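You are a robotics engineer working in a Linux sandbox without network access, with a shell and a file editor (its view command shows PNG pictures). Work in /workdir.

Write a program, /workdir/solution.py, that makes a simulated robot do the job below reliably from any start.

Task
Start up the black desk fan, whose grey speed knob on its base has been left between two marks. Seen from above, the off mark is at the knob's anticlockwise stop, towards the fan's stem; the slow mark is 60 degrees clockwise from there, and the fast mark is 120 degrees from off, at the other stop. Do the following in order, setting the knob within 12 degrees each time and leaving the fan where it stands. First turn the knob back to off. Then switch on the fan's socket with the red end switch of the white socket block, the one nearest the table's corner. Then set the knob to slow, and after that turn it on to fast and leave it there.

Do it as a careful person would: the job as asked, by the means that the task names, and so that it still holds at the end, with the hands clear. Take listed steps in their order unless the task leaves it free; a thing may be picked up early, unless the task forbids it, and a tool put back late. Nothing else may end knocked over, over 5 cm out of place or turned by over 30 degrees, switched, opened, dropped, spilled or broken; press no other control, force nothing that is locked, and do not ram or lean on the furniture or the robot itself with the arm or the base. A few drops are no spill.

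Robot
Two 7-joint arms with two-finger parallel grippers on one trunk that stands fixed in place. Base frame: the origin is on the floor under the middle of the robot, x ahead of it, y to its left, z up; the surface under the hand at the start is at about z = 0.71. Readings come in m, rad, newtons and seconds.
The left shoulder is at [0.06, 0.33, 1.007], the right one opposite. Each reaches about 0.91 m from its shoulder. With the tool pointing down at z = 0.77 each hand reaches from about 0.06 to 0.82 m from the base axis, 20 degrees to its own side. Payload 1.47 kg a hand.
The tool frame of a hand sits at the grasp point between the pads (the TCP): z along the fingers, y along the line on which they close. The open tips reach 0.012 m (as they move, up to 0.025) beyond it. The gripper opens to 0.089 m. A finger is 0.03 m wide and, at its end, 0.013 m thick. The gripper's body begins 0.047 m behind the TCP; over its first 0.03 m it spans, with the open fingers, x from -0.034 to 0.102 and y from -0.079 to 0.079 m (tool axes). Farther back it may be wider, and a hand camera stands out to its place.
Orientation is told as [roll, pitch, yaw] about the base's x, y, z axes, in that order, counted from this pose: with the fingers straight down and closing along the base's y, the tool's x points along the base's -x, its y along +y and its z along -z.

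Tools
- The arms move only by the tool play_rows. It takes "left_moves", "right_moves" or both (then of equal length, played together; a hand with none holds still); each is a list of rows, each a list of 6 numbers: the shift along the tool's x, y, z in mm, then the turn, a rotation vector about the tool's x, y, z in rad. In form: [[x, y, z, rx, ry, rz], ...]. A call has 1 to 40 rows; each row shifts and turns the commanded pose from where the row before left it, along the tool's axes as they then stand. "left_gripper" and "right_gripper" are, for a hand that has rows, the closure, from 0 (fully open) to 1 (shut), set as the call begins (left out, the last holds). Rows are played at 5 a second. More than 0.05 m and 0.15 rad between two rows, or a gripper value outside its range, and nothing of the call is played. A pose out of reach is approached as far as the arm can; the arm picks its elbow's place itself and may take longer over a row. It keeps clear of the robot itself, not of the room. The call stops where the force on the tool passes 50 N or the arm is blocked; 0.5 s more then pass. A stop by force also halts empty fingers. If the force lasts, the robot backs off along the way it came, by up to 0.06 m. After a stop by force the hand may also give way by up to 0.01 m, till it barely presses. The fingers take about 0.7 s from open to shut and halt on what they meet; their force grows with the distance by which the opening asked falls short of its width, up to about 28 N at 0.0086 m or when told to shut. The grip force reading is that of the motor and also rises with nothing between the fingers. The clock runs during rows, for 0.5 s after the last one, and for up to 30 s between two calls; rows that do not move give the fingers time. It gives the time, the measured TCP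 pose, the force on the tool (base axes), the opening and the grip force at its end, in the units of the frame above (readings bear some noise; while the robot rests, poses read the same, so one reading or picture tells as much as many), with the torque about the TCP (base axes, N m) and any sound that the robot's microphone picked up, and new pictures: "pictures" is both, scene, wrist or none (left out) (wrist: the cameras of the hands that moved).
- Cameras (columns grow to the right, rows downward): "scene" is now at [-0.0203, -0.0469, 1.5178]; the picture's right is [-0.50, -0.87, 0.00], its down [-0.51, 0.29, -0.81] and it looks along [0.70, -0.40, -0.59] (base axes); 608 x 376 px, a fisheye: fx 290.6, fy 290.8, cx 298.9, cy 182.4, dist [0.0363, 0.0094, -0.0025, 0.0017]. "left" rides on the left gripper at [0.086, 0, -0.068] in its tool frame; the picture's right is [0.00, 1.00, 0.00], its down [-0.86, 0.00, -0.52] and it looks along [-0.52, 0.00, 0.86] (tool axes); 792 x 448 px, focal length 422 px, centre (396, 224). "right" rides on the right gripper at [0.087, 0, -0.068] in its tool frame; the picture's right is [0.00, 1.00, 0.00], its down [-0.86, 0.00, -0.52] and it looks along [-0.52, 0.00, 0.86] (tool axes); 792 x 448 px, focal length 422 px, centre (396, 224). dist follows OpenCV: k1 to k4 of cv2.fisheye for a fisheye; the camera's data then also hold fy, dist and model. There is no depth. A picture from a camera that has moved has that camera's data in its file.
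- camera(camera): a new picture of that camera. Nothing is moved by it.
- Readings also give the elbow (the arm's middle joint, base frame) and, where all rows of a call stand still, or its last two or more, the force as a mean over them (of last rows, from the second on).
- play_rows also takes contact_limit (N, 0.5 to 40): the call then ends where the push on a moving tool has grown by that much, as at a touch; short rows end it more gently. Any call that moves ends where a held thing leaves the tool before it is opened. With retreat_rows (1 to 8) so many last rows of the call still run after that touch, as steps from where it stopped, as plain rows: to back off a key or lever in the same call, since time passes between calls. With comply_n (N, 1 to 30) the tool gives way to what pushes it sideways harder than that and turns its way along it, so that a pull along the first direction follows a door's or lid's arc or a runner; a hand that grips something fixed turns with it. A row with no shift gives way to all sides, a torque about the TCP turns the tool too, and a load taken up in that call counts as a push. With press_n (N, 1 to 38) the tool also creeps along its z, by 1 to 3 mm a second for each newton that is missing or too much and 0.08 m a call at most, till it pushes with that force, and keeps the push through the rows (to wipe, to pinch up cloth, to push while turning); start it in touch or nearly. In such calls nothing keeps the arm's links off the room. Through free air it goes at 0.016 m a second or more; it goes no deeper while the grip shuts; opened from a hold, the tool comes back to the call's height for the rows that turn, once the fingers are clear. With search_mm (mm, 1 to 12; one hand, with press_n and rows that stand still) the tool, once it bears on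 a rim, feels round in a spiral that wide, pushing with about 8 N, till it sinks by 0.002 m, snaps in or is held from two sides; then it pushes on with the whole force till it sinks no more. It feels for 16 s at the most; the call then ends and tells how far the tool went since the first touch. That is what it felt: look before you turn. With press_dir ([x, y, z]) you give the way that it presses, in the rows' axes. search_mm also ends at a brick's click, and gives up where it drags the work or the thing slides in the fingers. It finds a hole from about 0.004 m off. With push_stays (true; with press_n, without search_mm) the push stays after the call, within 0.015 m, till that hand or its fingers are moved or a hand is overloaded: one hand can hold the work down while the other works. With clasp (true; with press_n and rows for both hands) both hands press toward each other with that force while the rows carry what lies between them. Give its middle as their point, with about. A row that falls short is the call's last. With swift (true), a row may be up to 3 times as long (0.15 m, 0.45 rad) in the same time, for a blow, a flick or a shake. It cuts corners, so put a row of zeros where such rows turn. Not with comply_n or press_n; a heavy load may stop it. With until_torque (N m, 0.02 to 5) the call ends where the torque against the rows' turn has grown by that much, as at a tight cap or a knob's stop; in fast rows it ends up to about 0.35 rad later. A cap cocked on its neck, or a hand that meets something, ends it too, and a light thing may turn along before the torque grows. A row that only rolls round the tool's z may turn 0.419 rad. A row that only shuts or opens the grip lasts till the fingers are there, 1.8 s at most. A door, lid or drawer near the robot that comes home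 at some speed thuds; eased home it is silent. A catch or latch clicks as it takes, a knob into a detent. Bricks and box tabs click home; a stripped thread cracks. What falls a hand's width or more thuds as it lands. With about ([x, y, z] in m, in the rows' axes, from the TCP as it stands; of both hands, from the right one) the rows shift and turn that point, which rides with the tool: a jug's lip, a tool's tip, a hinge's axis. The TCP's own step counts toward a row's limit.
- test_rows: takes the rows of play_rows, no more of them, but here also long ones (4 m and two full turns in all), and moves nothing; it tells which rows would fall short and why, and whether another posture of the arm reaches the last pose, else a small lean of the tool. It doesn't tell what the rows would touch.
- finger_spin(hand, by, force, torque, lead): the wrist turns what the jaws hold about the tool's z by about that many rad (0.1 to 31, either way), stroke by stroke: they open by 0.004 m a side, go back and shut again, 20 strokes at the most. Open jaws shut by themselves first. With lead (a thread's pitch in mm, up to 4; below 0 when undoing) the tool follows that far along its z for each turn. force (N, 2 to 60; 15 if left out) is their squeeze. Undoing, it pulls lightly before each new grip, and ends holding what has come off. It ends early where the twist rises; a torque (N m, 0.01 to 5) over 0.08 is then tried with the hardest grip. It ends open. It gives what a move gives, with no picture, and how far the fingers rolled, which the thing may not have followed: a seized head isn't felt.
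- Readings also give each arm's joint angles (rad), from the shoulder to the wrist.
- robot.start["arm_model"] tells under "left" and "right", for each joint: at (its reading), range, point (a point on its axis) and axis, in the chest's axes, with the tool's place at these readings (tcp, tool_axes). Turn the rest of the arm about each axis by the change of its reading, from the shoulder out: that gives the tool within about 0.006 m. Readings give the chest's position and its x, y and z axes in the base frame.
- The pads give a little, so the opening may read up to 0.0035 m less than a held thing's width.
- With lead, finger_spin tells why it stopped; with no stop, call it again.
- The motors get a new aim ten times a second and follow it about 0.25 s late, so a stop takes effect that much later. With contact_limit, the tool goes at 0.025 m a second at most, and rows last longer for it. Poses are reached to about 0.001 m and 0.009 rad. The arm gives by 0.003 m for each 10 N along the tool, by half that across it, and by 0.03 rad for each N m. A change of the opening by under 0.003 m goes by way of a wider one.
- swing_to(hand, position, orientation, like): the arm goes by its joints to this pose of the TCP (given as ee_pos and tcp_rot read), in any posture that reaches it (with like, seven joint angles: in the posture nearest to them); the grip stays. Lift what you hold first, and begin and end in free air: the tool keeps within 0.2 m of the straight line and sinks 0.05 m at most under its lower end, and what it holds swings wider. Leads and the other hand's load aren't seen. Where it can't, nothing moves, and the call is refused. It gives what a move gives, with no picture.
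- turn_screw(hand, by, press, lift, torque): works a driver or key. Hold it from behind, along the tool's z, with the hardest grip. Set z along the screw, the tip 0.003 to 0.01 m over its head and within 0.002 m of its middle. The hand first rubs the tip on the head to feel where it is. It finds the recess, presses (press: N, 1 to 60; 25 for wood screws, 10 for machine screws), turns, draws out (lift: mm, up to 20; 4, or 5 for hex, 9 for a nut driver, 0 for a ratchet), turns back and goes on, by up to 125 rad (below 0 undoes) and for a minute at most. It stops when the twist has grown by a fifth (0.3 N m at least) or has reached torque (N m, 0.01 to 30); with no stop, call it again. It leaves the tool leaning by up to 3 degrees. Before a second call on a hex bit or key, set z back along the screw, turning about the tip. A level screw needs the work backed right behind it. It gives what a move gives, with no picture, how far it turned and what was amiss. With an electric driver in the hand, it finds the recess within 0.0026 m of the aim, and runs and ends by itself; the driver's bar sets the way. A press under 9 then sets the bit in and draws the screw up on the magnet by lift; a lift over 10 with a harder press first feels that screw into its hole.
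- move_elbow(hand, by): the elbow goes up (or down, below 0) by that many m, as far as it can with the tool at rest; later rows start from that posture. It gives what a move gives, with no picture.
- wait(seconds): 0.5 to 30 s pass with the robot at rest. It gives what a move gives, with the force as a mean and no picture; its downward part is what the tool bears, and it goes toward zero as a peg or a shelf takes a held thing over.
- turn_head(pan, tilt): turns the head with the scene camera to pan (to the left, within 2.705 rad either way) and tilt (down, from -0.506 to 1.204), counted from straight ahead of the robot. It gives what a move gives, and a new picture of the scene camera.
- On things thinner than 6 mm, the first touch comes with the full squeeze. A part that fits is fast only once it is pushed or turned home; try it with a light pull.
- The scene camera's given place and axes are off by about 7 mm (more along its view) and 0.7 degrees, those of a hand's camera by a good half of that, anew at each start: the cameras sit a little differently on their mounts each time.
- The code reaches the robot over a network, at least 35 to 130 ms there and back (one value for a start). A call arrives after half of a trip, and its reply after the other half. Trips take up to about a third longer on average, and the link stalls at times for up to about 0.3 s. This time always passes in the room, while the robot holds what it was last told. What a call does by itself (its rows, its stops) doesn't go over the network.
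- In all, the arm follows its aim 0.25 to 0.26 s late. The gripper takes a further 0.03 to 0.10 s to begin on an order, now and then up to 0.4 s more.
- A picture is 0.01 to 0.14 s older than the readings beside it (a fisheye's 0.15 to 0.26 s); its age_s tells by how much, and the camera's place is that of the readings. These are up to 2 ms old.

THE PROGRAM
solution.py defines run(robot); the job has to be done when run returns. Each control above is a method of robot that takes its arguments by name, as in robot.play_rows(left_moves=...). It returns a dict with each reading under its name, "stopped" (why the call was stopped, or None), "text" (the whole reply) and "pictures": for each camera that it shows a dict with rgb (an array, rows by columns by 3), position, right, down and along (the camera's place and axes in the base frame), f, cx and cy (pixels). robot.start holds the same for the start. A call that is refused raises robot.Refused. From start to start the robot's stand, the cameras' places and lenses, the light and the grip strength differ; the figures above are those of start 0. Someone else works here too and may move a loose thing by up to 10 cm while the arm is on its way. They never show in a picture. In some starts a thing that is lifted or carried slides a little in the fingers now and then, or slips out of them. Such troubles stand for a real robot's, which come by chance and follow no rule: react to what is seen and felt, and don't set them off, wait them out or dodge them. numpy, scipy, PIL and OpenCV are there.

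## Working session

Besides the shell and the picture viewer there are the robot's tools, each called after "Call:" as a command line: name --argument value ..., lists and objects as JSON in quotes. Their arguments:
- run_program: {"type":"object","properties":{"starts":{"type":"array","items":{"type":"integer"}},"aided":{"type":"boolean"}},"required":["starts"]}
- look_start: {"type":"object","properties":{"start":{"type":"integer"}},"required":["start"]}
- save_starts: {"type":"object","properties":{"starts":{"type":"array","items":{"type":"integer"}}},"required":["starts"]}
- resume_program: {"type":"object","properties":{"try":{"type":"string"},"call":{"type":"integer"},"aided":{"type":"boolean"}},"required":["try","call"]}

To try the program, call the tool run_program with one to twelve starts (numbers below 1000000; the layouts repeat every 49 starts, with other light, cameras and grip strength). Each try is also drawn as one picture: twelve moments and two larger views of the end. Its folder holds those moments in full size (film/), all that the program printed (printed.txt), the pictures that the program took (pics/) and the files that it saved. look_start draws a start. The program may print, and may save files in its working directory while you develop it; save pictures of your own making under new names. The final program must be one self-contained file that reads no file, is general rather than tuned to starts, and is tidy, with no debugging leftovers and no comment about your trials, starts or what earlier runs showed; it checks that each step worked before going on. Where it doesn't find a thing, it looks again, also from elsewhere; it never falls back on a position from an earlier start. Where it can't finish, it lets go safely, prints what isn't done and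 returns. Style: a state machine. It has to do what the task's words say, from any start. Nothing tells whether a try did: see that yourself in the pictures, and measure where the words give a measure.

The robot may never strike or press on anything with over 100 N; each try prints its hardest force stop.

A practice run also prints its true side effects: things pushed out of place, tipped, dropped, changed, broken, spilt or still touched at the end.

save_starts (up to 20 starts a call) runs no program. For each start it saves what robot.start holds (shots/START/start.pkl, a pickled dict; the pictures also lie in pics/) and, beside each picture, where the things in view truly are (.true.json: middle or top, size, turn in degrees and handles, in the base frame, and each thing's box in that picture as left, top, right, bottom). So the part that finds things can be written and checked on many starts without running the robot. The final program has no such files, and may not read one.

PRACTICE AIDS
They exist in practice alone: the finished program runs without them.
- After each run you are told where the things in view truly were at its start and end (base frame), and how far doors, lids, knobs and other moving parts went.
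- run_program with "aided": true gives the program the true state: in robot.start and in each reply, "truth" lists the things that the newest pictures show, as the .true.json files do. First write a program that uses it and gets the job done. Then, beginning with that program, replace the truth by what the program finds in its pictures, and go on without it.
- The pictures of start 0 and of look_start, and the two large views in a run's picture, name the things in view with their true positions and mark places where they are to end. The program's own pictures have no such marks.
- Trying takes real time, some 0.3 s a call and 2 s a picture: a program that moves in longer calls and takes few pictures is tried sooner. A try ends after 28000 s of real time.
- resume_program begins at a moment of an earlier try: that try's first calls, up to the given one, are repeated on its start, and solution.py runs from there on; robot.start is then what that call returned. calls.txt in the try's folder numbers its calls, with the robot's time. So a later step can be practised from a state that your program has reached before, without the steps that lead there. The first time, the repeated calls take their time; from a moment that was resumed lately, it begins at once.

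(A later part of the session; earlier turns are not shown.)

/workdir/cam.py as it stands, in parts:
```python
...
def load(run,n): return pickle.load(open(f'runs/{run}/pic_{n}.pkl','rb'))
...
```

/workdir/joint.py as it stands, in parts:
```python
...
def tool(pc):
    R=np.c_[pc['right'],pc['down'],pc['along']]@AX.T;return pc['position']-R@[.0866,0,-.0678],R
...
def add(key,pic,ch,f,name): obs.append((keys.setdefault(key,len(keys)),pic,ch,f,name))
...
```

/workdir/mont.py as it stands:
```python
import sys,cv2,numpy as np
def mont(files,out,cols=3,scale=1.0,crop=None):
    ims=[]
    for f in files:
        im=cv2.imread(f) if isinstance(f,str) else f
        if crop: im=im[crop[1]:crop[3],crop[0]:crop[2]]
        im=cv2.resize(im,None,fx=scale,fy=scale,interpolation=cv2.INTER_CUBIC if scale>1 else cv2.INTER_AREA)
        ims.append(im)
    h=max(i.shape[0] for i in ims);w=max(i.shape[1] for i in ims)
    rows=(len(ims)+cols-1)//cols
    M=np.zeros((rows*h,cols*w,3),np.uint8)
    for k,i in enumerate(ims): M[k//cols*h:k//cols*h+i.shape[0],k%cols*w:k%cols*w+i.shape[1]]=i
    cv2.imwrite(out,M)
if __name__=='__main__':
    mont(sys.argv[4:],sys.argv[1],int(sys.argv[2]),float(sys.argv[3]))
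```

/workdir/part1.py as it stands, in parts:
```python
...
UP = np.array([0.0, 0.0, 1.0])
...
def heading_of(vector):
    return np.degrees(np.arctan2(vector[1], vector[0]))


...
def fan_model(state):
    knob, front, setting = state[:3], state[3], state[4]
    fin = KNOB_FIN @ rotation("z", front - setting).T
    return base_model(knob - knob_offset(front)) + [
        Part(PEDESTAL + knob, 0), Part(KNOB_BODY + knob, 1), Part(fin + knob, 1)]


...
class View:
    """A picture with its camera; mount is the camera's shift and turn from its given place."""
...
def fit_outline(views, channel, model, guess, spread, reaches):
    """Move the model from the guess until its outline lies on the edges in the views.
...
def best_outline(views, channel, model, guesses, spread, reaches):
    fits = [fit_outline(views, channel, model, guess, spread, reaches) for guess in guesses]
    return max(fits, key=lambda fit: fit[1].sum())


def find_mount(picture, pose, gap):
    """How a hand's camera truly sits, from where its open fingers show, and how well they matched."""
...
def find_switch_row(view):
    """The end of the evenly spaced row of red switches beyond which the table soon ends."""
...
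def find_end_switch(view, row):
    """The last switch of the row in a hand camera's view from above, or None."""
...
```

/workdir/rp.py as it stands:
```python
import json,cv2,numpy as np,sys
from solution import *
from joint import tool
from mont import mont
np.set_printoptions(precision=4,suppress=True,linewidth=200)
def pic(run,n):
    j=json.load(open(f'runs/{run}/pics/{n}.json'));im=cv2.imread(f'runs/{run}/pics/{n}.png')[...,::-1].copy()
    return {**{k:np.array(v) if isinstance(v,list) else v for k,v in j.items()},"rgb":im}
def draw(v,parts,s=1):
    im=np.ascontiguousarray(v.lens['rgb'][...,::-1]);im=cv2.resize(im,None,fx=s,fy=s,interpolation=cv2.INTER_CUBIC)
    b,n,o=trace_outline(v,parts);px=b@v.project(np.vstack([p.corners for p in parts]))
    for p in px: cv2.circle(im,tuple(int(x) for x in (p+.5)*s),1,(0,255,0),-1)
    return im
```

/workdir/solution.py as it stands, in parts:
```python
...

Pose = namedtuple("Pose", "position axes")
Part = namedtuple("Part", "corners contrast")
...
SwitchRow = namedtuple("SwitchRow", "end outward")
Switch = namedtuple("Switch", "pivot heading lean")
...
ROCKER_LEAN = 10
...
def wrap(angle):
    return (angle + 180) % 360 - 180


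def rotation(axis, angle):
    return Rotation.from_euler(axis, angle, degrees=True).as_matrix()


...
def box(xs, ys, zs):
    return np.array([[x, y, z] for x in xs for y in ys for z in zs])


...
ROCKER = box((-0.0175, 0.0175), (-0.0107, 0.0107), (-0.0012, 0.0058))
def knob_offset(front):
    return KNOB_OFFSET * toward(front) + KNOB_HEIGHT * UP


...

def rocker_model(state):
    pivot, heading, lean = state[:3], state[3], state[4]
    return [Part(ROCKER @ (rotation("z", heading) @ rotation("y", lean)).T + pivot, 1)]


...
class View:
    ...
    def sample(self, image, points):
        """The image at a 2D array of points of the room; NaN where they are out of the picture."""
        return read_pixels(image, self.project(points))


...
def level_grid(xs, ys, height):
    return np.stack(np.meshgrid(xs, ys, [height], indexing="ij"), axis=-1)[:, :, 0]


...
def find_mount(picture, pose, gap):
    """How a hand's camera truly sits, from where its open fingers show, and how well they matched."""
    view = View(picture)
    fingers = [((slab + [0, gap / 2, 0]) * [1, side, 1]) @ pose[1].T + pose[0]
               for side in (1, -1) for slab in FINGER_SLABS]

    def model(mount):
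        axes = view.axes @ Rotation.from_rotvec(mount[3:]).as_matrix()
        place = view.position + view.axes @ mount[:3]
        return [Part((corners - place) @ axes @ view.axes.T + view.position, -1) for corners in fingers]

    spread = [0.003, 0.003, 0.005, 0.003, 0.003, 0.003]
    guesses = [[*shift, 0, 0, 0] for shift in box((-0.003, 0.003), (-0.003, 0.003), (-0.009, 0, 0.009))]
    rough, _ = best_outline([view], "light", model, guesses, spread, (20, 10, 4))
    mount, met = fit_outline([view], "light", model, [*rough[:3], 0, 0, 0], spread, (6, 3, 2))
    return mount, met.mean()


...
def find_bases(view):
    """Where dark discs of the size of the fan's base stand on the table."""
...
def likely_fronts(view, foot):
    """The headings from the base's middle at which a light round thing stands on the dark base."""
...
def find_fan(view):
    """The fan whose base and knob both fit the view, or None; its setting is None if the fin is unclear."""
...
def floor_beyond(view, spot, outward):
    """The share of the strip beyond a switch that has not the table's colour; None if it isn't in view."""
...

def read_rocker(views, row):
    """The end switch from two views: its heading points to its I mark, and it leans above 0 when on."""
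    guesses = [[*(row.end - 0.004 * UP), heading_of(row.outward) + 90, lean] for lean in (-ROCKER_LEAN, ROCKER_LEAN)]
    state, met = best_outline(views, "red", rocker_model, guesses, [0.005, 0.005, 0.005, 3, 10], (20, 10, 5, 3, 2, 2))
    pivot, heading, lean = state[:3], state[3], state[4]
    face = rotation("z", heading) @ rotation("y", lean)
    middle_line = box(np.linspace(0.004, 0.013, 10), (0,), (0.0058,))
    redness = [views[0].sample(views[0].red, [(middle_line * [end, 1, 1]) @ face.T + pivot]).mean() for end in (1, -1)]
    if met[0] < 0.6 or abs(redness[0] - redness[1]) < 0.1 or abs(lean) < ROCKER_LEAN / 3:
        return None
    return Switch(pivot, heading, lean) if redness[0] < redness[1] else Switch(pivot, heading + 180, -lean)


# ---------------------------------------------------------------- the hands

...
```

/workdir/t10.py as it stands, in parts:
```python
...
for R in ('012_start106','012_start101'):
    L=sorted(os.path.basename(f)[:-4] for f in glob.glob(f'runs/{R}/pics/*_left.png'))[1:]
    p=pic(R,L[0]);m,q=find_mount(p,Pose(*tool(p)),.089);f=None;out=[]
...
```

View /workdir/o_sw.png

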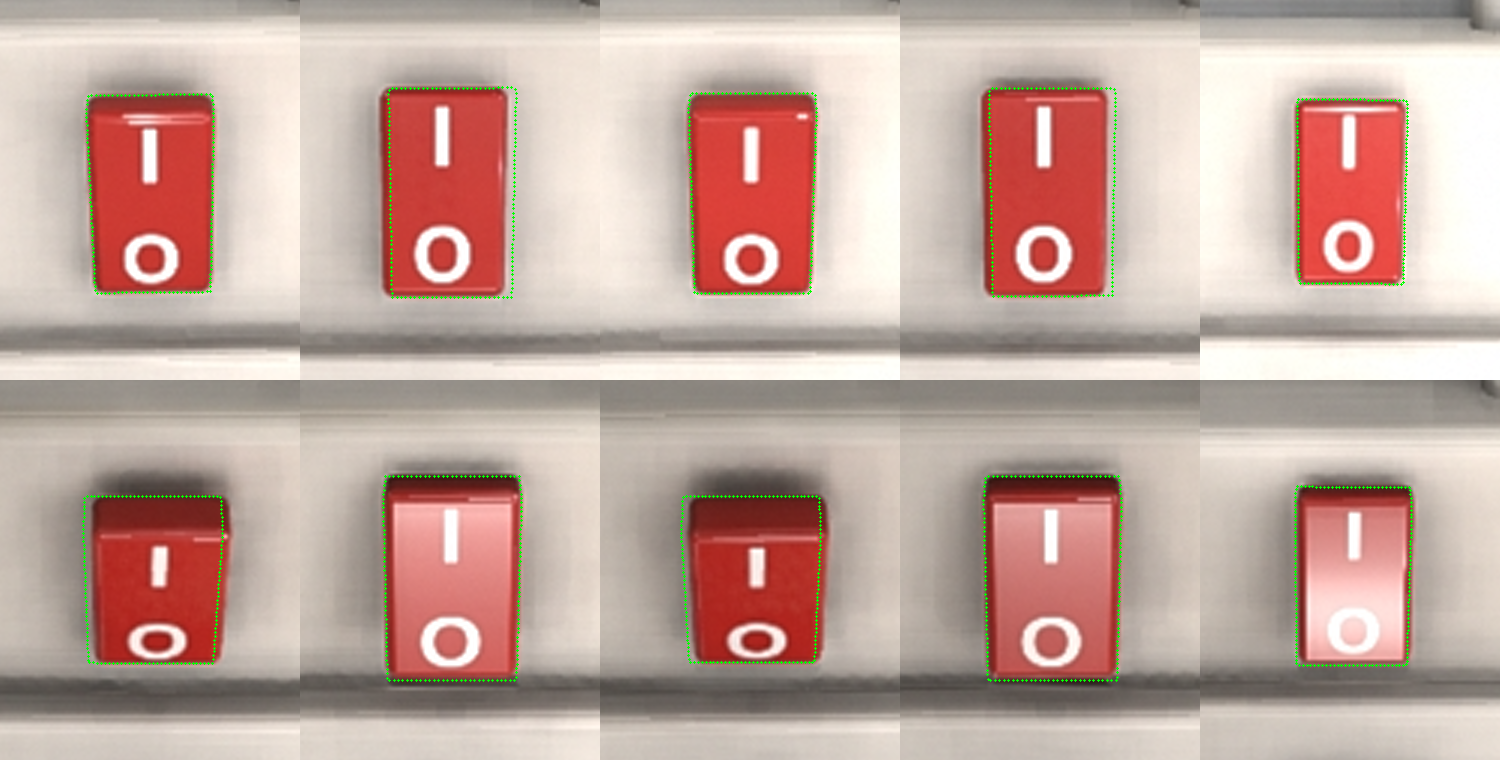

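```bash
cd /workdir && cat > t12.py <<'E'
from rp import *
import glob,os,sys,pickle
D=[]
for R in sorted(glob.glob('runs/01[1-5]_*')):
    R=os.path.basename(R)
    L=sorted(os.path.basename(f)[:-4] for f in glob.glob(f'runs/{R}/pics/*_right.png'))[1:]
    if R[:3] in('013','014'): L=L[-4:]
    row=find_switch_row(View(pic(R,'003_scene')))
    p=pic(R,L[0]);m,q=find_mount(p,Pose(*tool(p)),.089);out=[]
    for a,b in zip(L[::2],L[1::2]):
        V=[View(pic(R,a),m),View(pic(R,b),m)];row=find_end_switch(V[0],row);D.append((R,a,b,m,row))
        st,met=best_outline(V,'red',rocker_model,[[*(row.end-.004*UP),heading_of(row.outward)+90,l] for l in(-10,10)],[.005,.005,.005,3,10],(20,10,5,3,2,2))
        s=[fit_outline([v],'red',rocker_model,st,[.002,.002,.0001,1,.1],(6,3,2)) for v in V]
        out.append(f"m{met[0]:.2f} lean{st[4]:5.1f} dy{(s[0][0][1]-s[1][0][1])*1000:5.1f} ({s[0][1][0]:.2f},{s[1][1][0]:.2f})")
    print(R,(m*1000).round(1),round(q,2),' | '.join(out))
pickle.dump([(R,a,b,m,tuple(r)) for R,a,b,m,r in D],open('sw.pkl','wb'))
E
python3 t12.py
```

```text
011_start53 [-1.3  2.5  4.2  0.4 -1.1 -3.4] 0.95 m0.96 lean -9.5 dy  0.0 (0.97,0.97) | m0.98 lean  7.4 dy  0.3 (0.96,0.99)
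012_start101 [ 3.1 -2.2  9.4  0.7  0.4  1.1] 0.91 m0.97 lean -8.7 dy -0.0 (0.95,0.97) | m0.98 lean  9.0 dy -0.1 (0.98,0.98)
012_start102 [-1.  -1.8  4.1  0.2  0.6  3.5] 0.94 m0.97 lean -9.7 dy -0.3 (0.95,0.96) | m0.96 lean  8.1 dy -0.1 (0.97,0.97)
012_start103 [ 5.5 -4.   3.9  0.3 -0.1 -1. ] 0.85 m0.91 lean -9.4 dy  0.5 (0.93,0.94) | m0.95 lean  7.8 dy  0.4 (0.95,0.97)
012_start104 [-0.3 -3.8 -8.3  0.7 -0.9 -1.6] 0.9 m0.97 lean -8.8 dy  0.1 (0.97,0.97) | m0.98 lean  8.8 dy  0.0 (0.97,0.99)
012_start105 [-1.5 -0.7 -1.5 -0.   0.   0.4] 0.94 m0.96 lean -9.6 dy -0.0 (0.96,0.95) | m0.95 lean  6.4 dy  0.3 (0.95,0.97)
012_start106 [ 2.2 -4.7  6.8  0.  -0.7  0. ] 0.94 m0.96 lean -9.5 dy -0.1 (0.97,0.96) | m0.97 lean  8.8 dy -0.1 (0.97,0.98)
013_start151 [ 3.4 -0.3 -0.   0.1  0.4  0.9] 0.94 m0.93 lean -9.3 dy  0.3 (0.92,0.95) | m0.98 lean  7.8 dy  0.1 (0.97,0.97)
013_start152 [ 4.1 -1.7  6.1  0.4 -0.7 -3.2] 0.9 m0.95 lean -9.3 dy  0.6 (0.97,0.96) | m0.96 lean  7.1 dy  0.5 (0.95,0.97)
013_start153 [-1.  -0.6  0.  -0.8  0.8  1.4] 0.93 m0.97 lean-10.3 dy  0.2 (0.95,0.97) | m0.97 lean  6.1 dy  0.2 (0.95,0.99)
013_start154 [-1.6  0.2  1.2  0.2  1.1  2.8] 0.94 m0.91 lean -9.7 dy -0.5 (0.94,0.91) | m0.96 lean  7.4 dy -0.3 (0.94,0.97)
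014_start155 [ 1.9 -2.3  2.5  0.1  1.2  2.8] 0.91 m0.96 lean -9.3 dy -0.3 (0.97,0.96) | m0.97 lean  7.5 dy -0.2 (0.97,0.98)
015_start2011 [ 4.7  3.7  2.5 -0.8 -1.5 -4.5] 0.76 m0.95 lean-10.7 dy  0.4 (0.95,0.97) | m0.96 lean  7.1 dy  0.4 (0.97,0.97)
015_start2012 [-4.7 -2.1 -8.6  0.2 -0.5  0.3] 0.93 m0.97 lean -9.2 dy -0.2 (0.97,0.98) | m0.98 lean  7.9 dy  0.1 (0.97,0.97)
015_start2013 [ 0.1 -2.8  1.7  0.1  0.6  1.8] 0.82 m0.69 lean -9.1 dy -1.2 (0.96,0.97) | m0.66 lean  7.6 dy -1.4 (0.97,0.99) | m0.70 lean -8.9 dy -1.1 (0.95,0.97) | m0.66 lean  8.3 dy -1.3 (0.97,0.97) | m0.95 lean  7.3 dy -0.9 (0.98,0.98)
015_start2014 [-0.4 -4.7  2.1 -0.2 -0.2  0.1] 0.96 m0.96 lean -9.9 dy -0.1 (0.97,0.95) | m0.95 lean  7.2 dy -0.0 (0.95,0.97)
015_start2015 [ 0.5  1.1  9.6  0.1 -1.  -3.9] 0.9 m0.96 lean -9.7 dy  0.1 (0.97,0.96) | m0.95 lean  7.2 dy  0.6 (0.97,0.97)
015_start31416 [-2.9 -1.  -4.4  0.7 -0.7  0.4] 0.91 m0.97 lean -9.3 dy  0.3 (0.98,0.95) | m0.99 lean  8.2 dy  0.2 (0.99,0.99)
015_start31417 [ 0.9 -2.5 -1.1 -0.1 -0.9 -2.5] 0.93 m0.94 lean-10.2 dy  0.5 (0.95,0.94) | m0.97 lean  7.5 dy  0.0 (0.97,0.97)
015_start777001 [ 3.2 -1.6  2.8 -0.2 -0.4  0.1] 0.93 m0.97 lean-10.0 dy -0.0 (0.97,0.97) | m0.98 lean  7.2 dy  0.2 (0.97,0.97)
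015_start777002 [-4.6 -1.1 -0.2 -0.3 -0.3  1. ] 0.9 m0.94 lean-10.2 dy -0.3 (0.95,0.93) | m0.95 lean  7.3 dy -0.4 (0.95,0.97)
015_start777003 [-1.6 -0.5  2.2  0.3 -0.1 -0.3] 0.93 m0.92 lean -9.3 dy  0.2 (0.95,0.91) | m0.95 lean  9.0 dy  0.1 (0.96,0.95)
```

```bash
cd /workdir && cat > t13.py <<'E'
from rp import *
import solution,glob,os,sys,pickle,inspect
from multiprocessing import Pool
src=inspect.getsource(find_mount)
def variant(sp,reach):
    g=dict(vars(solution));exec(src.replace("[0.003, 0.003, 0.005, 0.003, 0.003, 0.003]",str(sp)).replace("(6, 3, 2)",str(reach)),g);return g['find_mount']
D={}
for R,a,b,m,r in pickle.load(open('sw.pkl','rb')): D.setdefault(R,(a,b,SwitchRow(*r)))
VAR=[([.003,.003,.005,.003,.003,.003],(6,3,2)),([.003,.003,.005,.003,.003,.01],(6,3,2)),([.003,.003,.005,.003,.003,.015],(6,4,3,2,2)),([.003,.003,.005,.005,.005,.015],(6,4,3,2,2)),([.003,.003,.005,.003,.003,.03],(6,4,3,2,2))]
def one(job):
    R,k=job;a,b,row=D[R];p=pic(R,a);m,q=variant(*VAR[k])(p,Pose(*tool(p)),.089);V=[View(p,m),View(pic(R,b),m)]
    st,met=best_outline(V,'red',rocker_model,[[*(row.end-.004*UP),heading_of(row.outward)+90,l] for l in(-10,10)],[.005,.005,.005,3,10],(20,10,5,3,2,2))
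    s=[fit_outline([v],'red',rocker_model,st,[.002,.002,.0001,1,.1],(6,3,2)) for v in V]
    return q,met[0],(s[0][0][1]-s[1][0][1])*1000,m[5]*1000,((st[0]-.345+.025)%.05-.025)*1000,((st[1]+.025)%.05-.025)*1000,(st[2]-.747)*1000,wrap(st[3]-180),st[4]
with Pool(os.cpu_count()) as P:
    for k in range(len(VAR)):
        A=np.array(P.map(one,[(R,k) for R in D]));i=list(D).index('015_start2013')
        print(VAR[k]);print('  cols q met dy roll ex ey ez head lean');print('  mean',A.mean(0).round(2),'\n  sd  ',A.std(0).round(2),'\n  min ',A.min(0).round(2),'\n  max ',A.max(0).round(2),'\n  2013',A[i].round(2))
E
OMP_NUM_THREADS=1 python3 t13.py
```

```text
([0.003, 0.003, 0.005, 0.003, 0.003, 0.003], (6, 3, 2))
  cols q met dy roll ex ey ez head lean
  mean [ 0.91  0.94  0.01 -0.17 -0.78  0.24 -0.46  0.15 -9.59] 
  sd   [0.05 0.06 0.38 2.17 0.78 0.42 0.55 0.28 0.48] 
  min  [  0.76   0.69  -1.2   -4.45  -2.21  -0.78  -2.14  -0.35 -10.7 ] 
  max  [ 0.96  0.97  0.57  3.5   0.4   0.91  0.23  0.88 -8.7 ] 
  2013 [ 0.82  0.69 -1.2   1.78 -0.64 -0.78 -0.87  0.67 -9.12]
([0.003, 0.003, 0.005, 0.003, 0.003, 0.01], (6, 3, 2))
  cols q met dy roll ex ey ez head lean
  mean [ 0.92  0.95  0.03  0.07 -0.77  0.29 -0.42  0.15 -9.62] 
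  sd   [0.04 0.02 0.22 4.19 0.78 0.37 0.55 0.22 0.48] 
  min  [  0.76   0.91  -0.35  -7.1   -2.15  -0.65  -2.13  -0.24 -10.65] 
  max  [ 0.96  0.97  0.38 11.53  0.42  0.93  0.23  0.85 -8.78] 
  2013 [ 0.94  0.97 -0.24 11.53 -0.73  0.49  0.02  0.13 -9.25]
([0.003, 0.003, 0.005, 0.003, 0.003, 0.015], (6, 4, 3, 2, 2))
  cols q met dy roll ex ey ez head lean
  mean [ 0.92  0.96  0.03  0.08 -0.77  0.29 -0.42  0.16 -9.61] 
  sd   [0.04 0.02 0.21 4.31 0.78 0.37 0.55 0.23 0.48] 
  min  [  0.77   0.9   -0.32  -7.23  -2.16  -0.65  -2.14  -0.22 -10.73] 
  max  [ 0.96  0.97  0.36 11.85  0.42  0.92  0.23  0.88 -8.79] 
  2013 [ 0.94  0.97 -0.22 11.85 -0.73  0.5   0.02  0.11 -9.32]
([0.003, 0.003, 0.005, 0.005, 0.005, 0.015], (6, 4, 3, 2, 2))
  cols q met dy roll ex ey ez head lean
  mean [ 0.92  0.96  0.04  0.13 -0.79  0.28 -0.43  0.15 -9.63] 
  sd   [0.04 0.02 0.21 4.33 0.71 0.37 0.54 0.21 0.43] 
  min  [  0.76   0.91  -0.33  -7.04  -2.1   -0.67  -2.13  -0.22 -10.42] 
  max  [ 0.96  0.97  0.36 11.67  0.27  0.89  0.23  0.8  -8.86] 
  2013 [ 0.94  0.97 -0.22 11.67 -0.84  0.54  0.04  0.14 -9.35]
([0.003, 0.003, 0.005, 0.003, 0.003, 0.03], (6, 4, 3, 2, 2))
  cols q met dy roll ex ey ez head lean
  mean [ 0.92  0.95  0.03  0.09 -0.77  0.29 -0.42  0.15 -9.62] 
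  sd   [0.04 0.02 0.21 4.4  0.78 0.37 0.55 0.23 0.48] 
  min  [  0.76   0.91  -0.3   -7.34  -2.14  -0.65  -2.13  -0.25 -10.72] 
  max  [ 0.96  0.97  0.38 12.04  0.42  0.93  0.23  0.88 -8.78] 
  2013 [ 0.94  0.97 -0.2  12.04 -0.72  0.5   0.02  0.1  -9.32]
```

```bash
cd /workdir && python3 - <<'E'
s=open('solution.py').read()
s=s.replace("spread = [0.003, 0.003, 0.005, 0.003, 0.003, 0.003]","spread = [0.003, 0.003, 0.005, 0.004, 0.004, 0.01]")
old=s[s.index("def read_rocker(views, row):"):s.index("# ---------------------------------------------------------------- the hands")]
new='''def mark_width(view, switch):
    """How wide the white mark is on the half of the rocker that its heading points to."""
    cell = 0.0005
    half = level_grid(np.arange(0.003, 0.013, cell), np.arange(-0.008, 0.008, cell), ROCKER[:, 2].max())
    red = view.sample(view.red, half @ rocker_axes(switch.heading, switch.lean).T + switch.pivot)
    white = red < 0.5 * np.percentile(red, 80, axis=1, keepdims=True)
    return cell * np.sum(white.mean(axis=0) > 0.2)


def read_rocker(views, row):
    """The end switch from two views: its heading points to its I mark, and it leans above 0 when on."""
    guesses = [[*(row.end - 0.004 * UP), heading_of(row.outward) + 90, lean] for lean in (-ROCKER_LEAN, ROCKER_LEAN)]
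    state, met = best_outline(views, "red", rocker_model, guesses, [0.005, 0.005, 0.005, 3, 10], (20, 10, 5, 3, 2, 2))
    pivot, heading, lean = state[:3], state[3], state[4]
    if met[0] < 0.6 or abs(lean) < ROCKER_LEAN / 3:
        return None
    either_way = Switch(pivot, heading, lean), Switch(pivot, heading + 180, -lean)
    for switch, reversed_switch in permutations(either_way):
        if all(mark_width(view, switch) + 0.003 < mark_width(view, reversed_switch) for view in views):
            return switch
    return None


'''
s=s.replace(old,new)
s=s.replace('''def rocker_model(state):
    pivot, heading, lean = state[:3], state[3], state[4]
    return [Part(ROCKER @ (rotation("z", heading) @ rotation("y", lean)).T + pivot, 1)]
''','''def rocker_axes(heading, lean):
    return rotation("z", heading) @ rotation("y", lean)


def rocker_model(state):
    pivot, heading, lean = state[:3], state[3], state[4]
    return [Part(ROCKER @ rocker_axes(heading, lean).T + pivot, 1)]
''')
open('solution.py','w').write(s)
E
cat > t14.py <<'E'
from rp import *
import os,pickle
from multiprocessing import Pool
def one(d):
    R,a,b,m,r=d;row=SwitchRow(*r);p=pic(R,a);m,q=find_mount(p,Pose(*tool(p)),.089);V=[View(p,m),View(pic(R,b),m)]
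    sw=read_rocker(V,row)
    if not sw: return R,a,None,None,None
    rev=lambda s:Switch(s.pivot,s.heading+180,-s.lean)
    W=np.array([[[mark_width(v,t) for t in (s,rev(s))] for v in V] for o in box((0,-.0015,.0015),(0,-.002,.002),(0,)) for s in [sw._replace(pivot=sw.pivot+o)]])*1000
    return R,a,(round(sw.heading%360),round(sw.lean,1)),W[0].ravel(),(W[...,1]-W[...,0]).min(0)
with Pool(os.cpu_count()) as P:
    for r in P.map(one,pickle.load(open('sw.pkl','rb'))): print(*r)
E
OMP_NUM_THREADS=1 python3 t14.py | sed 's/np.float64//'
```

```text
011_start53 061_right (180, (-9.5)) [2.  9.  2.5 8. ] [5.  3.5]
011_start53 069_right (180, (7.4)) [2.5 8.  2.  6. ] [5. 4.]
012_start101 033_right (180, (-8.8)) [ 2.5  9.   3.  10. ] [5. 6.]
012_start101 042_right (180, (9.0)) [2.5 7.  2.  7. ] [4.5 5. ]
012_start102 033_right (180, (-9.8)) [2.5 7.  2.5 7. ] [4.  4.5]
012_start102 042_right (180, (8.2)) [2.5 7.  2.  6. ] [3.5 3. ]
012_start103 033_right (180, (-9.5)) [ 3.5 10.5  3.5 10.5] [7. 6.]
012_start103 042_right (180, (7.7)) [ 3.5 10.5  3.  10.5] [7.  7.5]
012_start104 032_right (180, (-8.9)) [2.5 8.  2.  7.5] [4.  5.5]
012_start104 041_right (180, (8.8)) [2.5 7.  2.  6. ] [4.5 3. ]
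012_start105 032_right (180, (-9.6)) [ 3. 10.  3. 10.] [7. 6.]
012_start105 041_right (180, (6.4)) [ 2.5  8.5  2.5 10. ] [6. 7.]
012_start106 034_right (181, (-9.5)) [ 3. 10.  3. 10.] [7. 6.]
012_start106 043_right (180, (8.7)) [ 3.  10.   2.5 10. ] [6.  6.5]
013_start151 039_right (180, (-9.4)) [ 3. 10.  3. 10.] [6.5 6. ]
013_start151 048_right (180, (7.8)) [ 3.  10.   2.5 10. ] [6.  6.5]
013_start152 045_right (180, (-9.3)) [ 3.  10.   3.  10.5] [7.  6.5]
013_start152 054_right (180, (7.3)) [ 2.5 10.   3.  10. ] [6.5 7. ]
013_start153 047_right (180, (-10.4)) [ 3. 10.  3. 10.] [7. 6.]
013_start153 055_right (180, (6.2)) [ 2.5  9.   2.5 10. ] [6.  7.5]
013_start154 047_right (180, (-9.7)) [ 3.  10.   3.  10.5] [7. 6.]
013_start154 056_right (180, (7.2)) [ 3.   9.   2.5 10. ] [6.  6.5]
014_start155 054_right (180, (-9.3)) [2.5 7.  2.5 7.5] [4. 3.]
014_start155 062_right (180, (7.5)) [2.5 8.  2.  6.5] [4.5 4. ]
015_start2011 033_right (180, (-10.4)) [ 3.  10.   3.   9.5] [7.  5.5]
015_start2011 042_right (180, (7.2)) [3.  9.  2.5 9.5] [6. 7.]
015_start2012 034_right (180, (-9.2)) [3.  9.  2.5 9.5] [5.  6.5]
015_start2012 043_right (180, (7.8)) [2.5 8.  2.5 9. ] [5.5 5.5]
015_start2013 032_right (180, (-9.3)) [3.  9.  2.5 9.5] [5.5 5.5]
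015_start2013 041_right (180, (7.6)) [2.5 8.  2.5 7. ] [5.5 4.5]
015_start2013 050_right (180, (-9.2)) [2.5 9.  2.5 9. ] [6.5 5.5]
015_start2013 059_right (180, (8.2)) [2.5 8.5 2.  7. ] [5.5 5. ]
015_start2013 064_right (180, (7.3)) [ 2.5 10.   2.   7.5] [6.5 5.5]
015_start2014 033_right (180, (-9.9)) [ 3. 10.  3. 10.] [7. 6.]
015_start2014 042_right (180, (7.2)) [ 3.  8.  3. 10.] [5. 7.]
015_start2015 033_right (180, (-9.8)) [ 3.  10.   2.5 10. ] [7.  6.5]
015_start2015 042_right (180, (7.3)) [ 2.5  9.5  2.5 10. ] [6. 6.]
015_start31416 033_right None None None
015_start31416 042_right (180, (8.1)) [2.5 6.  2.  6. ] [3.5 3. ]
015_start31417 034_right (180, (-10.3)) [ 3.  10.   3.   9.5] [7.  6.5]
015_start31417 043_right (180, (7.5)) [ 3.   9.5  2.5 10. ] [6. 5.]
015_start777001 034_right (180, (-10.0)) [ 3. 10.  3. 10.] [7. 6.]
015_start777001 043_right (180, (7.2)) [ 2.5 10.   2.5 10. ] [6.  7.5]
015_start777002 033_right (181, (-10.1)) [ 3.  10.   2.5 10. ] [7.  6.5]
015_start777002 042_right (181, (7.4)) [ 3.  10.5  2.5  9. ] [7.  5.5]
015_start777003 033_right (180, (-9.2)) [ 2.5 10.   3.  10. ] [7.5 6. ]
015_start777003 042_right (180, (9.0)) [ 3. 10.  2. 10.] [7. 5.]
```

```bash
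cd /workdir && python3 - <<'E'
s=open('solution.py').read()
old=s[s.index("    red = view.sample(view.red, half @"):s.index("def read_rocker(views, row):")]
new='''    light = view.sample(view.light, half @ rocker_axes(switch.heading, switch.lean).T + switch.pivot)
    light -= np.percentile(light, 20, axis=1, keepdims=True)
    white = light > 0.4 * np.percentile(light, 95)
    return cell * np.sum(white.mean(axis=0) > 0.2)


'''
open('solution.py','w').write(s.replace(old,new))
E
OMP_NUM_THREADS=1 python3 t14.py | sed 's/np.float64//'
```

```text
011_start53 061_right (180, (-9.5)) [3.  9.  2.5 9. ] [4.5 6. ]
011_start53 069_right (180, (7.4)) [3. 8. 2. 7.] [5.  4.5]
012_start101 033_right (180, (-8.8)) [2.5 7.  3.  8. ] [4.5 5. ]
012_start101 042_right (180, (9.0)) [3.  7.  2.  6.5] [4. 4.]
012_start102 033_right (180, (-9.8)) [2.  6.5 2.5 7. ] [4.5 4.5]
012_start102 042_right (180, (8.2)) [2.5 6.5 2.5 6.5] [3.  2.5]
012_start103 033_right (180, (-9.5)) [ 3.  10.   2.5 10.5] [6.5 6.5]
012_start103 042_right (180, (7.7)) [2.5 8.  3.  9.5] [5.5 5.5]
012_start104 032_right (180, (-8.9)) [ 2.5  8.   2.  10. ] [4. 7.]
012_start104 041_right (180, (8.8)) [2.5 6.  2.  6.5] [3.5 3.5]
012_start105 032_right (180, (-9.6)) [ 2.5 10.   3.  10. ] [6.5 6. ]
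012_start105 041_right (180, (6.4)) [2.5 8.  2.5 8.5] [5.  4.5]
012_start106 034_right (181, (-9.5)) [ 3. 10.  3. 10.] [6. 6.]
012_start106 043_right (180, (8.7)) [3.  8.5 2.5 8. ] [5.5 5.5]
013_start151 039_right (180, (-9.4)) [ 3.   8.5  2.5 10. ] [5.  6.5]
013_start151 048_right (180, (7.8)) [2.5 8.  2.  6.5] [5.5 4. ]
013_start152 045_right (180, (-9.3)) [ 2.5 10.   2.5  9.5] [6.  6.5]
013_start152 054_right (180, (7.3)) [2.5 8.  2.5 6.5] [5. 4.]
013_start153 047_right (180, (-10.4)) [ 3.   9.   2.5 10. ] [6.  6.5]
013_start153 055_right (180, (6.2)) [2.5 8.  2.5 9. ] [5.5 5.5]
013_start154 047_right (180, (-9.7)) [ 3.  10.   2.5 10.5] [7. 7.]
013_start154 056_right (180, (7.2)) [ 3.   8.   2.5 10. ] [5. 5.]
014_start155 054_right (180, (-9.3)) [2.5 7.  2.5 8.5] [4.5 6. ]
014_start155 062_right (180, (7.5)) [2.5 7.5 3.  6.5] [5.  3.5]
015_start2011 033_right (180, (-10.4)) [2.5 8.5 2.5 9. ] [4. 6.]
015_start2011 042_right (180, (7.2)) [2.5 7.  2.5 6.5] [4.5 3.5]
015_start2012 034_right (180, (-9.2)) [2.5 6.5 2.5 8.5] [3.5 6. ]
015_start2012 043_right (180, (7.8)) [2.5 7.  2.5 7. ] [4. 3.]
015_start2013 032_right (180, (-9.3)) [3.  9.5 2.5 9.5] [6.  5.5]
015_start2013 041_right (180, (7.6)) [2.5 7.  2.5 7. ] [4.5 4.5]
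015_start2013 050_right (180, (-9.2)) [3.  9.  2.5 9. ] [5.  6.5]
015_start2013 059_right (180, (8.2)) [2.5 7.  2.5 7. ] [4.5 4.5]
015_start2013 064_right (180, (7.3)) [ 2.5 10.   2.5  7.5] [6.5 4. ]
015_start2014 033_right (180, (-9.9)) [2.5 8.  2.5 9. ] [4.5 6.5]
015_start2014 042_right (180, (7.2)) [2.5 7.  2.  6.5] [3.5 3.5]
015_start2015 033_right (180, (-9.8)) [ 3.   9.   2.5 10. ] [6.  6.5]
015_start2015 042_right (180, (7.3)) [2.5 8.  2.5 7.5] [5. 5.]
015_start31416 033_right (180, (-9.3)) [2. 6. 2. 6.] [3.5 3.5]
015_start31416 042_right (180, (8.1)) [2.5 6.  2.  7. ] [3.5 4. ]
015_start31417 034_right (180, (-10.3)) [ 3. 10.  3. 10.] [7. 7.]
015_start31417 043_right (180, (7.5)) [ 3.   8.5  2.5 10. ] [5.5 4.5]
015_start777001 034_right (180, (-10.0)) [2.5 7.5 2.5 8.5] [4. 6.]
015_start777001 043_right (180, (7.2)) [2.5 7.5 2.5 6.5] [4.5 3.5]
015_start777002 033_right (181, (-10.1)) [ 3.   9.   2.5 10. ] [6.  6.5]
015_start777002 042_right (181, (7.4)) [2.5 8.5 2.5 8. ] [6.  4.5]
015_start777003 033_right (180, (-9.2)) [ 2.5 10.5  3.  10. ] [7.5 6. ]
015_start777003 042_right (180, (9.0)) [ 3.  10.   2.5 10. ] [7. 5.]
```

```bash
cd /workdir && cp solution.py tmp_sol.py && for hi in 0.0145 0.0155; do for share in 0.2 0.15; do sed "s/np.arange(0.003, 0.013, cell)/np.arange(0.004, $hi, cell)/; s/white.mean(axis=0) > 0.2/white.mean(axis=0) > $share/" tmp_sol.py > solution.py; OMP_NUM_THREADS=1 python3 t14.py | sed 's/np.float64//' > o.txt; python3 - <<E
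import re,numpy as np
L=open('o.txt').read().splitlines();ok=[l for l in L if 'None' not in l]
W=np.array([[float(x) for x in ' '.join(re.findall(r'\[(.*?)\]',l)).split()] for l in ok])
print($hi,$share,'rejected',len(L)-len(ok),'I max',W[:,[0,2]].max(),'O min',W[:,[1,3]].min(),'worst margins with offsets',np.sort(W[:,4:].ravel())[:5],'headings',set(re.findall(r'\((\d+),',''.join(ok))))
E
done; done
```

```text
0.0145 0.2 rejected 0 I max 3.0 O min 7.0 worst margins with offsets [3.5 3.5 4.  4.  4. ] headings {'180', '181'}
0.0145 0.15 rejected 0 I max 3.0 O min 9.5 worst margins with offsets [5.5 5.5 5.5 6.  6.5] headings {'180', '181'}
0.0155 0.2 rejected 0 I max 3.0 O min 9.5 worst margins with offsets [4.5 4.5 5.  5.  5.5] headings {'180', '181'}
0.0155 0.15 rejected 0 I max 3.0 O min 9.5 worst margins with offsets [6.5 6.5 6.5 6.5 6.5] headings {'180', '181'}
```

```bash
cd /workdir && sed "s/np.arange(0.003, 0.013, cell)/np.arange(0.004, 0.0155, cell)/; s/white.mean(axis=0) > 0.2/white.mean(axis=0) > 0.15/" tmp_sol.py > solution.py && cat > t15.py <<'E'
from rp import *
import glob,os,sys
from multiprocessing import Pool
def fanfits(view):
    fits=[]
    for foot in find_bases(view):
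        for front,setting in product(likely_fronts(view,foot),range(0,180,30)):
            st,(base,_,_,body,fin)=fit_outline([view],"light",fan_model,[*(foot+knob_offset(front)),front,setting],[0.003,0.003,0.003,8,30],(5,3,2,2))
            fits.append((base,body,fin,*st))
    if not fits: return None
    F=np.array(fits);b=F[np.argmax(F[:,:3].sum(1))];rd=(F[:,7]+30)%180-30;r=(b[7]+30)%180-30
    other=F[np.abs((rd-r+90)%180-90)>8];ex=((b[3]-.78+.025)%.05-.025)*1000;ey=((b[4]-.0055+.025)%.05-.025)*1000
    return [*b[:3],other[:,2].max() if len(other) else 0,ex,ey,(b[5]-.746)*1000,b[6]-90,r]
def one(R):
    L=sorted(os.path.basename(f)[:-4] for f in glob.glob(f'runs/{R}/pics/*_left.png'))[1:]
    p=pic(R,L[0]);m,q=find_mount(p,Pose(*tool(p)),.089);far=fanfits(View(p,m));near=[];close=[];f=None
    for n in L[1:]:
        p=pic(R,n);v=View(p,m)
        if p['position'][2]<.80:
            st,met=fit_outline([v],'light',knob_model,[*f.knob,f.front,f.setting],[.002]*3+[.5,3],(12,6,3,2));close.append([met.mean(),met.min(),((st[0]-.78+.025)%.05-.025)*1000,((st[1]-.0055+.025)%.05-.025)*1000,(st[2]-.746)*1000])
        else: near.append(fanfits(v));f=find_fan(v)
    sv=View(pic(R,'003_scene'));sc=fanfits(sv);row=find_switch_row(sv)
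    fl=[floor_beyond(sv,row.end,row.outward),floor_beyond(sv,row.end-.27*row.outward,-row.outward)]
    return R,q,far,near,close,sc,fl
Rs=[os.path.basename(r) for a in sys.argv[1:] for r in sorted(glob.glob(f'runs/{a}_*'))]
with Pool(os.cpu_count()) as P: O=P.map(one,Rs)
def rep(n,A):
    A=np.array(A,float);print(n,len(A),'\n  min ',A.min(0).round(2),'\n  mean',A.mean(0).round(2),'\n  max ',A.max(0).round(2))
print('mount',np.sort([o[1] for o in O]).round(2));print('cols base body fin fin_of_rival ex ey ez front setting')
rep('scene',[o[5] for o in O]);rep('far',[o[2] for o in O])
N=np.array([n for o in O for n in o[3]]);N[:,-1]=(N[:,-1]+15)%30-15;rep('near',N);rep('close',[c for o in O for c in o[4]]);rep('floor',[o[6] for o in O])
E
OMP_NUM_THREADS=1 python3 t15.py 012 015
```

```text
mount [0.82 0.87 0.9  0.91 0.91 0.93 0.93 0.93 0.93 0.94 0.94 0.94 0.95 0.96 0.97 0.98]
cols base body fin fin_of_rival ex ey ez front setting
scene 16 
  min  [  0.92   0.64   0.39   0.52 -10.67  -8.48  -5.28 -68.96 -18.85] 
  mean [ 0.97  0.93  0.64  0.81  5.64  5.66  0.26 -6.04 23.81] 
  max  [  1.     1.     1.     1.    18.35  22.63   5.15   0.72 103.16]
far 16 
  min  [ 0.78  0.84  0.91  0.19 -1.51 -2.75 -2.58 -0.52 27.45] 
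  mean [ 0.83  0.96  0.98  0.59 -0.03 -0.44 -0.51  0.12 28.7 ] 
  max  [ 0.86  1.    1.    0.79  1.62  1.54  2.11  0.66 29.83]
near 96 
  min  [ 0.63  0.76  0.84  0.17 -2.18 -1.21 -1.46 -0.75 -3.09] 
  mean [ 0.78  0.93  0.97  0.42 -0.47  0.1   0.02  0.08 -0.4 ] 
  max  [0.87 1.   1.   0.66 0.93 1.47 1.56 0.68 0.74]
close 48 
  min  [ 0.71  0.67 -1.24 -0.84 -0.2 ] 
  mean [ 0.89  0.87 -0.11 -0.03  0.27] 
  max  [0.98 0.97 0.69 0.78 0.88]
floor 16 
  min  [0.9 0. ] 
  mean [0.9 0. ] 
  max  [0.9 0. ]
```

```bash
cd /workdir && cat > t16.py <<'E'
from rp import *
import glob,os,sys
from multiprocessing import Pool
def allfits(view):
    fits=[]
    for foot in find_bases(view):
        for front,setting in product(likely_fronts(view,foot),range(0,180,30)):
            st,(base,_,_,body,fin)=fit_outline([view],"light",fan_model,[*(foot+knob_offset(front)),front,setting],[0.003,0.003,0.003,8,30],(5,3,2,2))
            fits.append((base,body,fin,*st))
    return np.array(fits).reshape(-1,8)
def one(R):
    out=[]
    L=sorted(os.path.basename(f)[:-4] for f in glob.glob(f'runs/{R}/pics/*_left.png'))[1:]
    p=pic(R,L[0]);m,q=find_mount(p,Pose(*tool(p)),.089)
    for n in L:
        p=pic(R,n)
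        if p['position'][2]>.80: out.append((R,n,'hand',m,allfits(View(p,m))))
    for f in sorted(glob.glob(f'runs/{R}/pics/*_scene.png'))[1:]:
        n=os.path.basename(f)[:-4];out.append((R,n,'scene',np.zeros(6),allfits(View(pic(R,n)))))
    return out
Rs=[os.path.basename(r) for a in sys.argv[1:] for r in sorted(glob.glob(f'runs/{a}_*'))]
with Pool(os.cpu_count()) as P: O=sum(P.map(one,Rs),[])
import pickle;pickle.dump(O,open('fits.pkl','wb'))
E
OMP_NUM_THREADS=1 python3 t16.py 011 012 013 014 015; cat > t17.py <<'E'
from rp import *
import pickle
O=pickle.load(open('fits.pkl','rb'));low=[]
for R,n,k,m,F in O:
    good=(np.abs(wrap(F[:,6]-90))<14)&(np.abs(F[:,3]-.78)<.08)&(np.abs(F[:,4])<.08)
    g=F[good];w=F[~good]
    gb=g[np.argmax(g[:,:3].sum(1))] if len(g) else None
    if k=='scene': print(R,n,'true',gb[:3].round(2) if gb is not None else None,'best body',g[:,1].max().round(2) if len(g) else None,'| wrong',w[np.argmax(w[:,1])][[0,1,2,6]].round(2) if len(w) else None)
    else: low.append((gb[0] if gb is not None else 0,R,n,m,gb,w[:,1].max() if len(w) else 0))
low.sort(key=lambda t:t[0]);print([(round(l[0],2),l[1][9:],l[2][:3]) for l in low[:30]]);print('hand wrong body max',np.sort([l[5] for l in low])[-6:])
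ims=[]
seen=set()
for b,R,n,m,gb,_ in low:
    if gb is None or R in seen: continue
    seen.add(R);ims.append(draw(View(pic(R,n),m),fan_model(gb[3:])))
    if len(ims)==4: break
cv2.imwrite('o_low.png',np.vstack([np.hstack(ims[:2]),np.hstack(ims[2:])]))
E
python3 t17.py | sed 's/np.float64//g'
```

```text
011_start53 003_scene true [0.98 1.   0.63] best body 1.0 | wrong [0.99 0.29 0.97 8.58]
012_start101 003_scene true [0.98 0.94 0.73] best body 0.96 | wrong [  0.98   0.35   0.   326.95]
012_start102 003_scene true [0.99 1.   0.51] best body 1.0 | wrong [ 0.99  0.42  0.93 20.68]
012_start103 003_scene true [0.98 0.88 0.39] best body 0.88 | wrong [  0.53   0.28   0.66 137.74]
012_start104 003_scene true [0.99 0.88 0.9 ] best body 0.99 | wrong [ 0.99  0.66  0.73 16.84]
012_start105 003_scene true [0.93 1.   0.99] best body 1.0 | wrong [ 0.96  0.72  0.39 19.25]
012_start106 003_scene true [0.92 0.99 0.49] best body 0.99 | wrong [ 0.45  0.89  0.56 84.88]
013_start151 003_scene true [0.93 0.87 0.47] best body 0.89 | wrong [ 0.53  0.88  0.   48.91]
013_start152 003_scene true [0.99 0.84 0.53] best body 0.9 | wrong [0.99 0.12 0.75 9.16]
013_start152 043_scene true [0.99 1.   1.  ] best body 1.0 | wrong [  0.99   0.38   0.45 332.68]
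013_start153 003_scene true [0.98 1.   0.95] best body 1.0 | wrong [ 0.99  0.46  0.59 17.18]
013_start153 044_scene true [0.99 1.   1.  ] best body 1.0 | wrong [  0.36   0.73   0.   316.31]
013_start154 003_scene true [0.93 0.99 0.98] best body 1.0 | wrong [  0.47   0.78   0.56 172.97]
013_start154 045_scene true [0.94 0.91 1.  ] best body 0.98 | wrong [ 0.98  0.59  0.25 21.42]
014_start155 003_scene true [1.   1.   0.36] best body 1.0 | wrong [ 0.49  1.    0.78 98.85]
014_start155 004_scene true [0.98 1.   0.36] best body 1.0 | wrong [  0.98   0.37   0.64 329.21]
014_start155 005_scene true [0.99 1.   0.67] best body 1.0 | wrong [ 0.62  0.88  0.   14.14]
014_start155 006_scene true [0.97 1.   0.64] best body 1.0 | wrong [ 0.58  1.    0.   94.18]
014_start155 007_scene true [0.98 1.   0.86] best body 1.0 | wrong [ 0.39  0.89  0.58 78.03]
014_start155 013_scene true [0.99 1.   0.37] best body 1.0 | wrong [0.98 0.19 0.8  8.83]
014_start155 014_scene true [0.98 1.   0.36] best body 1.0 | wrong [ 0.99  0.18  0.24 15.25]
014_start155 015_scene true [1.   1.   0.64] best body 1.0 | wrong [ 0.6   0.89  0.   14.46]
014_start155 016_scene true [0.99 1.   0.46] best body 1.0 | wrong [  0.5    0.88   1.   141.83]
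014_start155 017_scene true [0.98 1.   0.79] best body 1.0 | wrong [  0.49   0.86   0.78 121.51]
014_start155 023_scene true [0.98 0.88 0.37] best body 0.91 | wrong [ 0.36  0.89  0.57 87.82]
015_start2011 003_scene true [0.97 1.   0.65] best body 1.0 | wrong [ 0.98  0.68  0.71 21.06]
015_start2012 003_scene true [1.   0.96 0.41] best body 0.98 | wrong [  1.     0.36   0.52 327.54]
015_start2013 003_scene true [0.94 0.99 0.65] best body 1.0 | wrong [ 0.96  0.68  0.6  21.03]
015_start2014 003_scene true [0.98 1.   0.51] best body 1.0 | wrong [0.99 0.17 0.69 8.85]
015_start2015 003_scene true [0.98 1.   0.92] best body 1.0 | wrong [ 1.    0.55  0.9  11.85]
015_start31416 003_scene true [0.98 1.   1.  ] best body 1.0 | wrong [ 0.99  0.6   0.67 23.49]
015_start31417 003_scene true [1.   1.   0.43] best body 1.0 | wrong [  0.56   0.79   0.   234.92]
015_start777001 003_scene true [0.99 0.87 0.4 ] best body 0.89 | wrong [  0.99   0.36   0.44 329.51]
015_start777002 003_scene true [0.97 0.74 0.48] best body 0.79 | wrong [ 0.99  0.63  0.28 23.56]
015_start777003 003_scene true [0.98 1.   0.4 ] best body 1.0 | wrong [ 0.99  0.16  0.57 10.32]
[(0, '155', '018'), ((0.46), '155', '008'), ((0.63), '105', '072'), ((0.64), '105', '074'), ((0.66), '53', '098'), ((0.67), '105', '098'), ((0.68), '104', '097'), ((0.68), '105', '010'), ((0.69), '53', '100'), ((0.69), '102', '099'), ((0.7), '154', '113'), ((0.7), '102', '075'), ((0.7), '154', '118'), ((0.7), '102', '048'), ((0.71), '154', '075'), ((0.71), '152', '113'), ((0.71), '154', '105'), ((0.72), '152', '102'), ((0.72), '152', '104'), ((0.72), '777003', '073'), ((0.72), '53', '038'), ((0.73), '2013', '010'), ((0.73), '777001', '075'), ((0.73), '105', '029'), ((0.73), '31417', '076'), ((0.74), '102', '030'), ((0.74), '777001', '077'), ((0.74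), '2015', '048'), ((0.74), '2013', '029'), ((0.74), '2013', '093')]
hand wrong body max [0.4003 0.4232 0.4726 0.4742 0.5166 0.5586]
```

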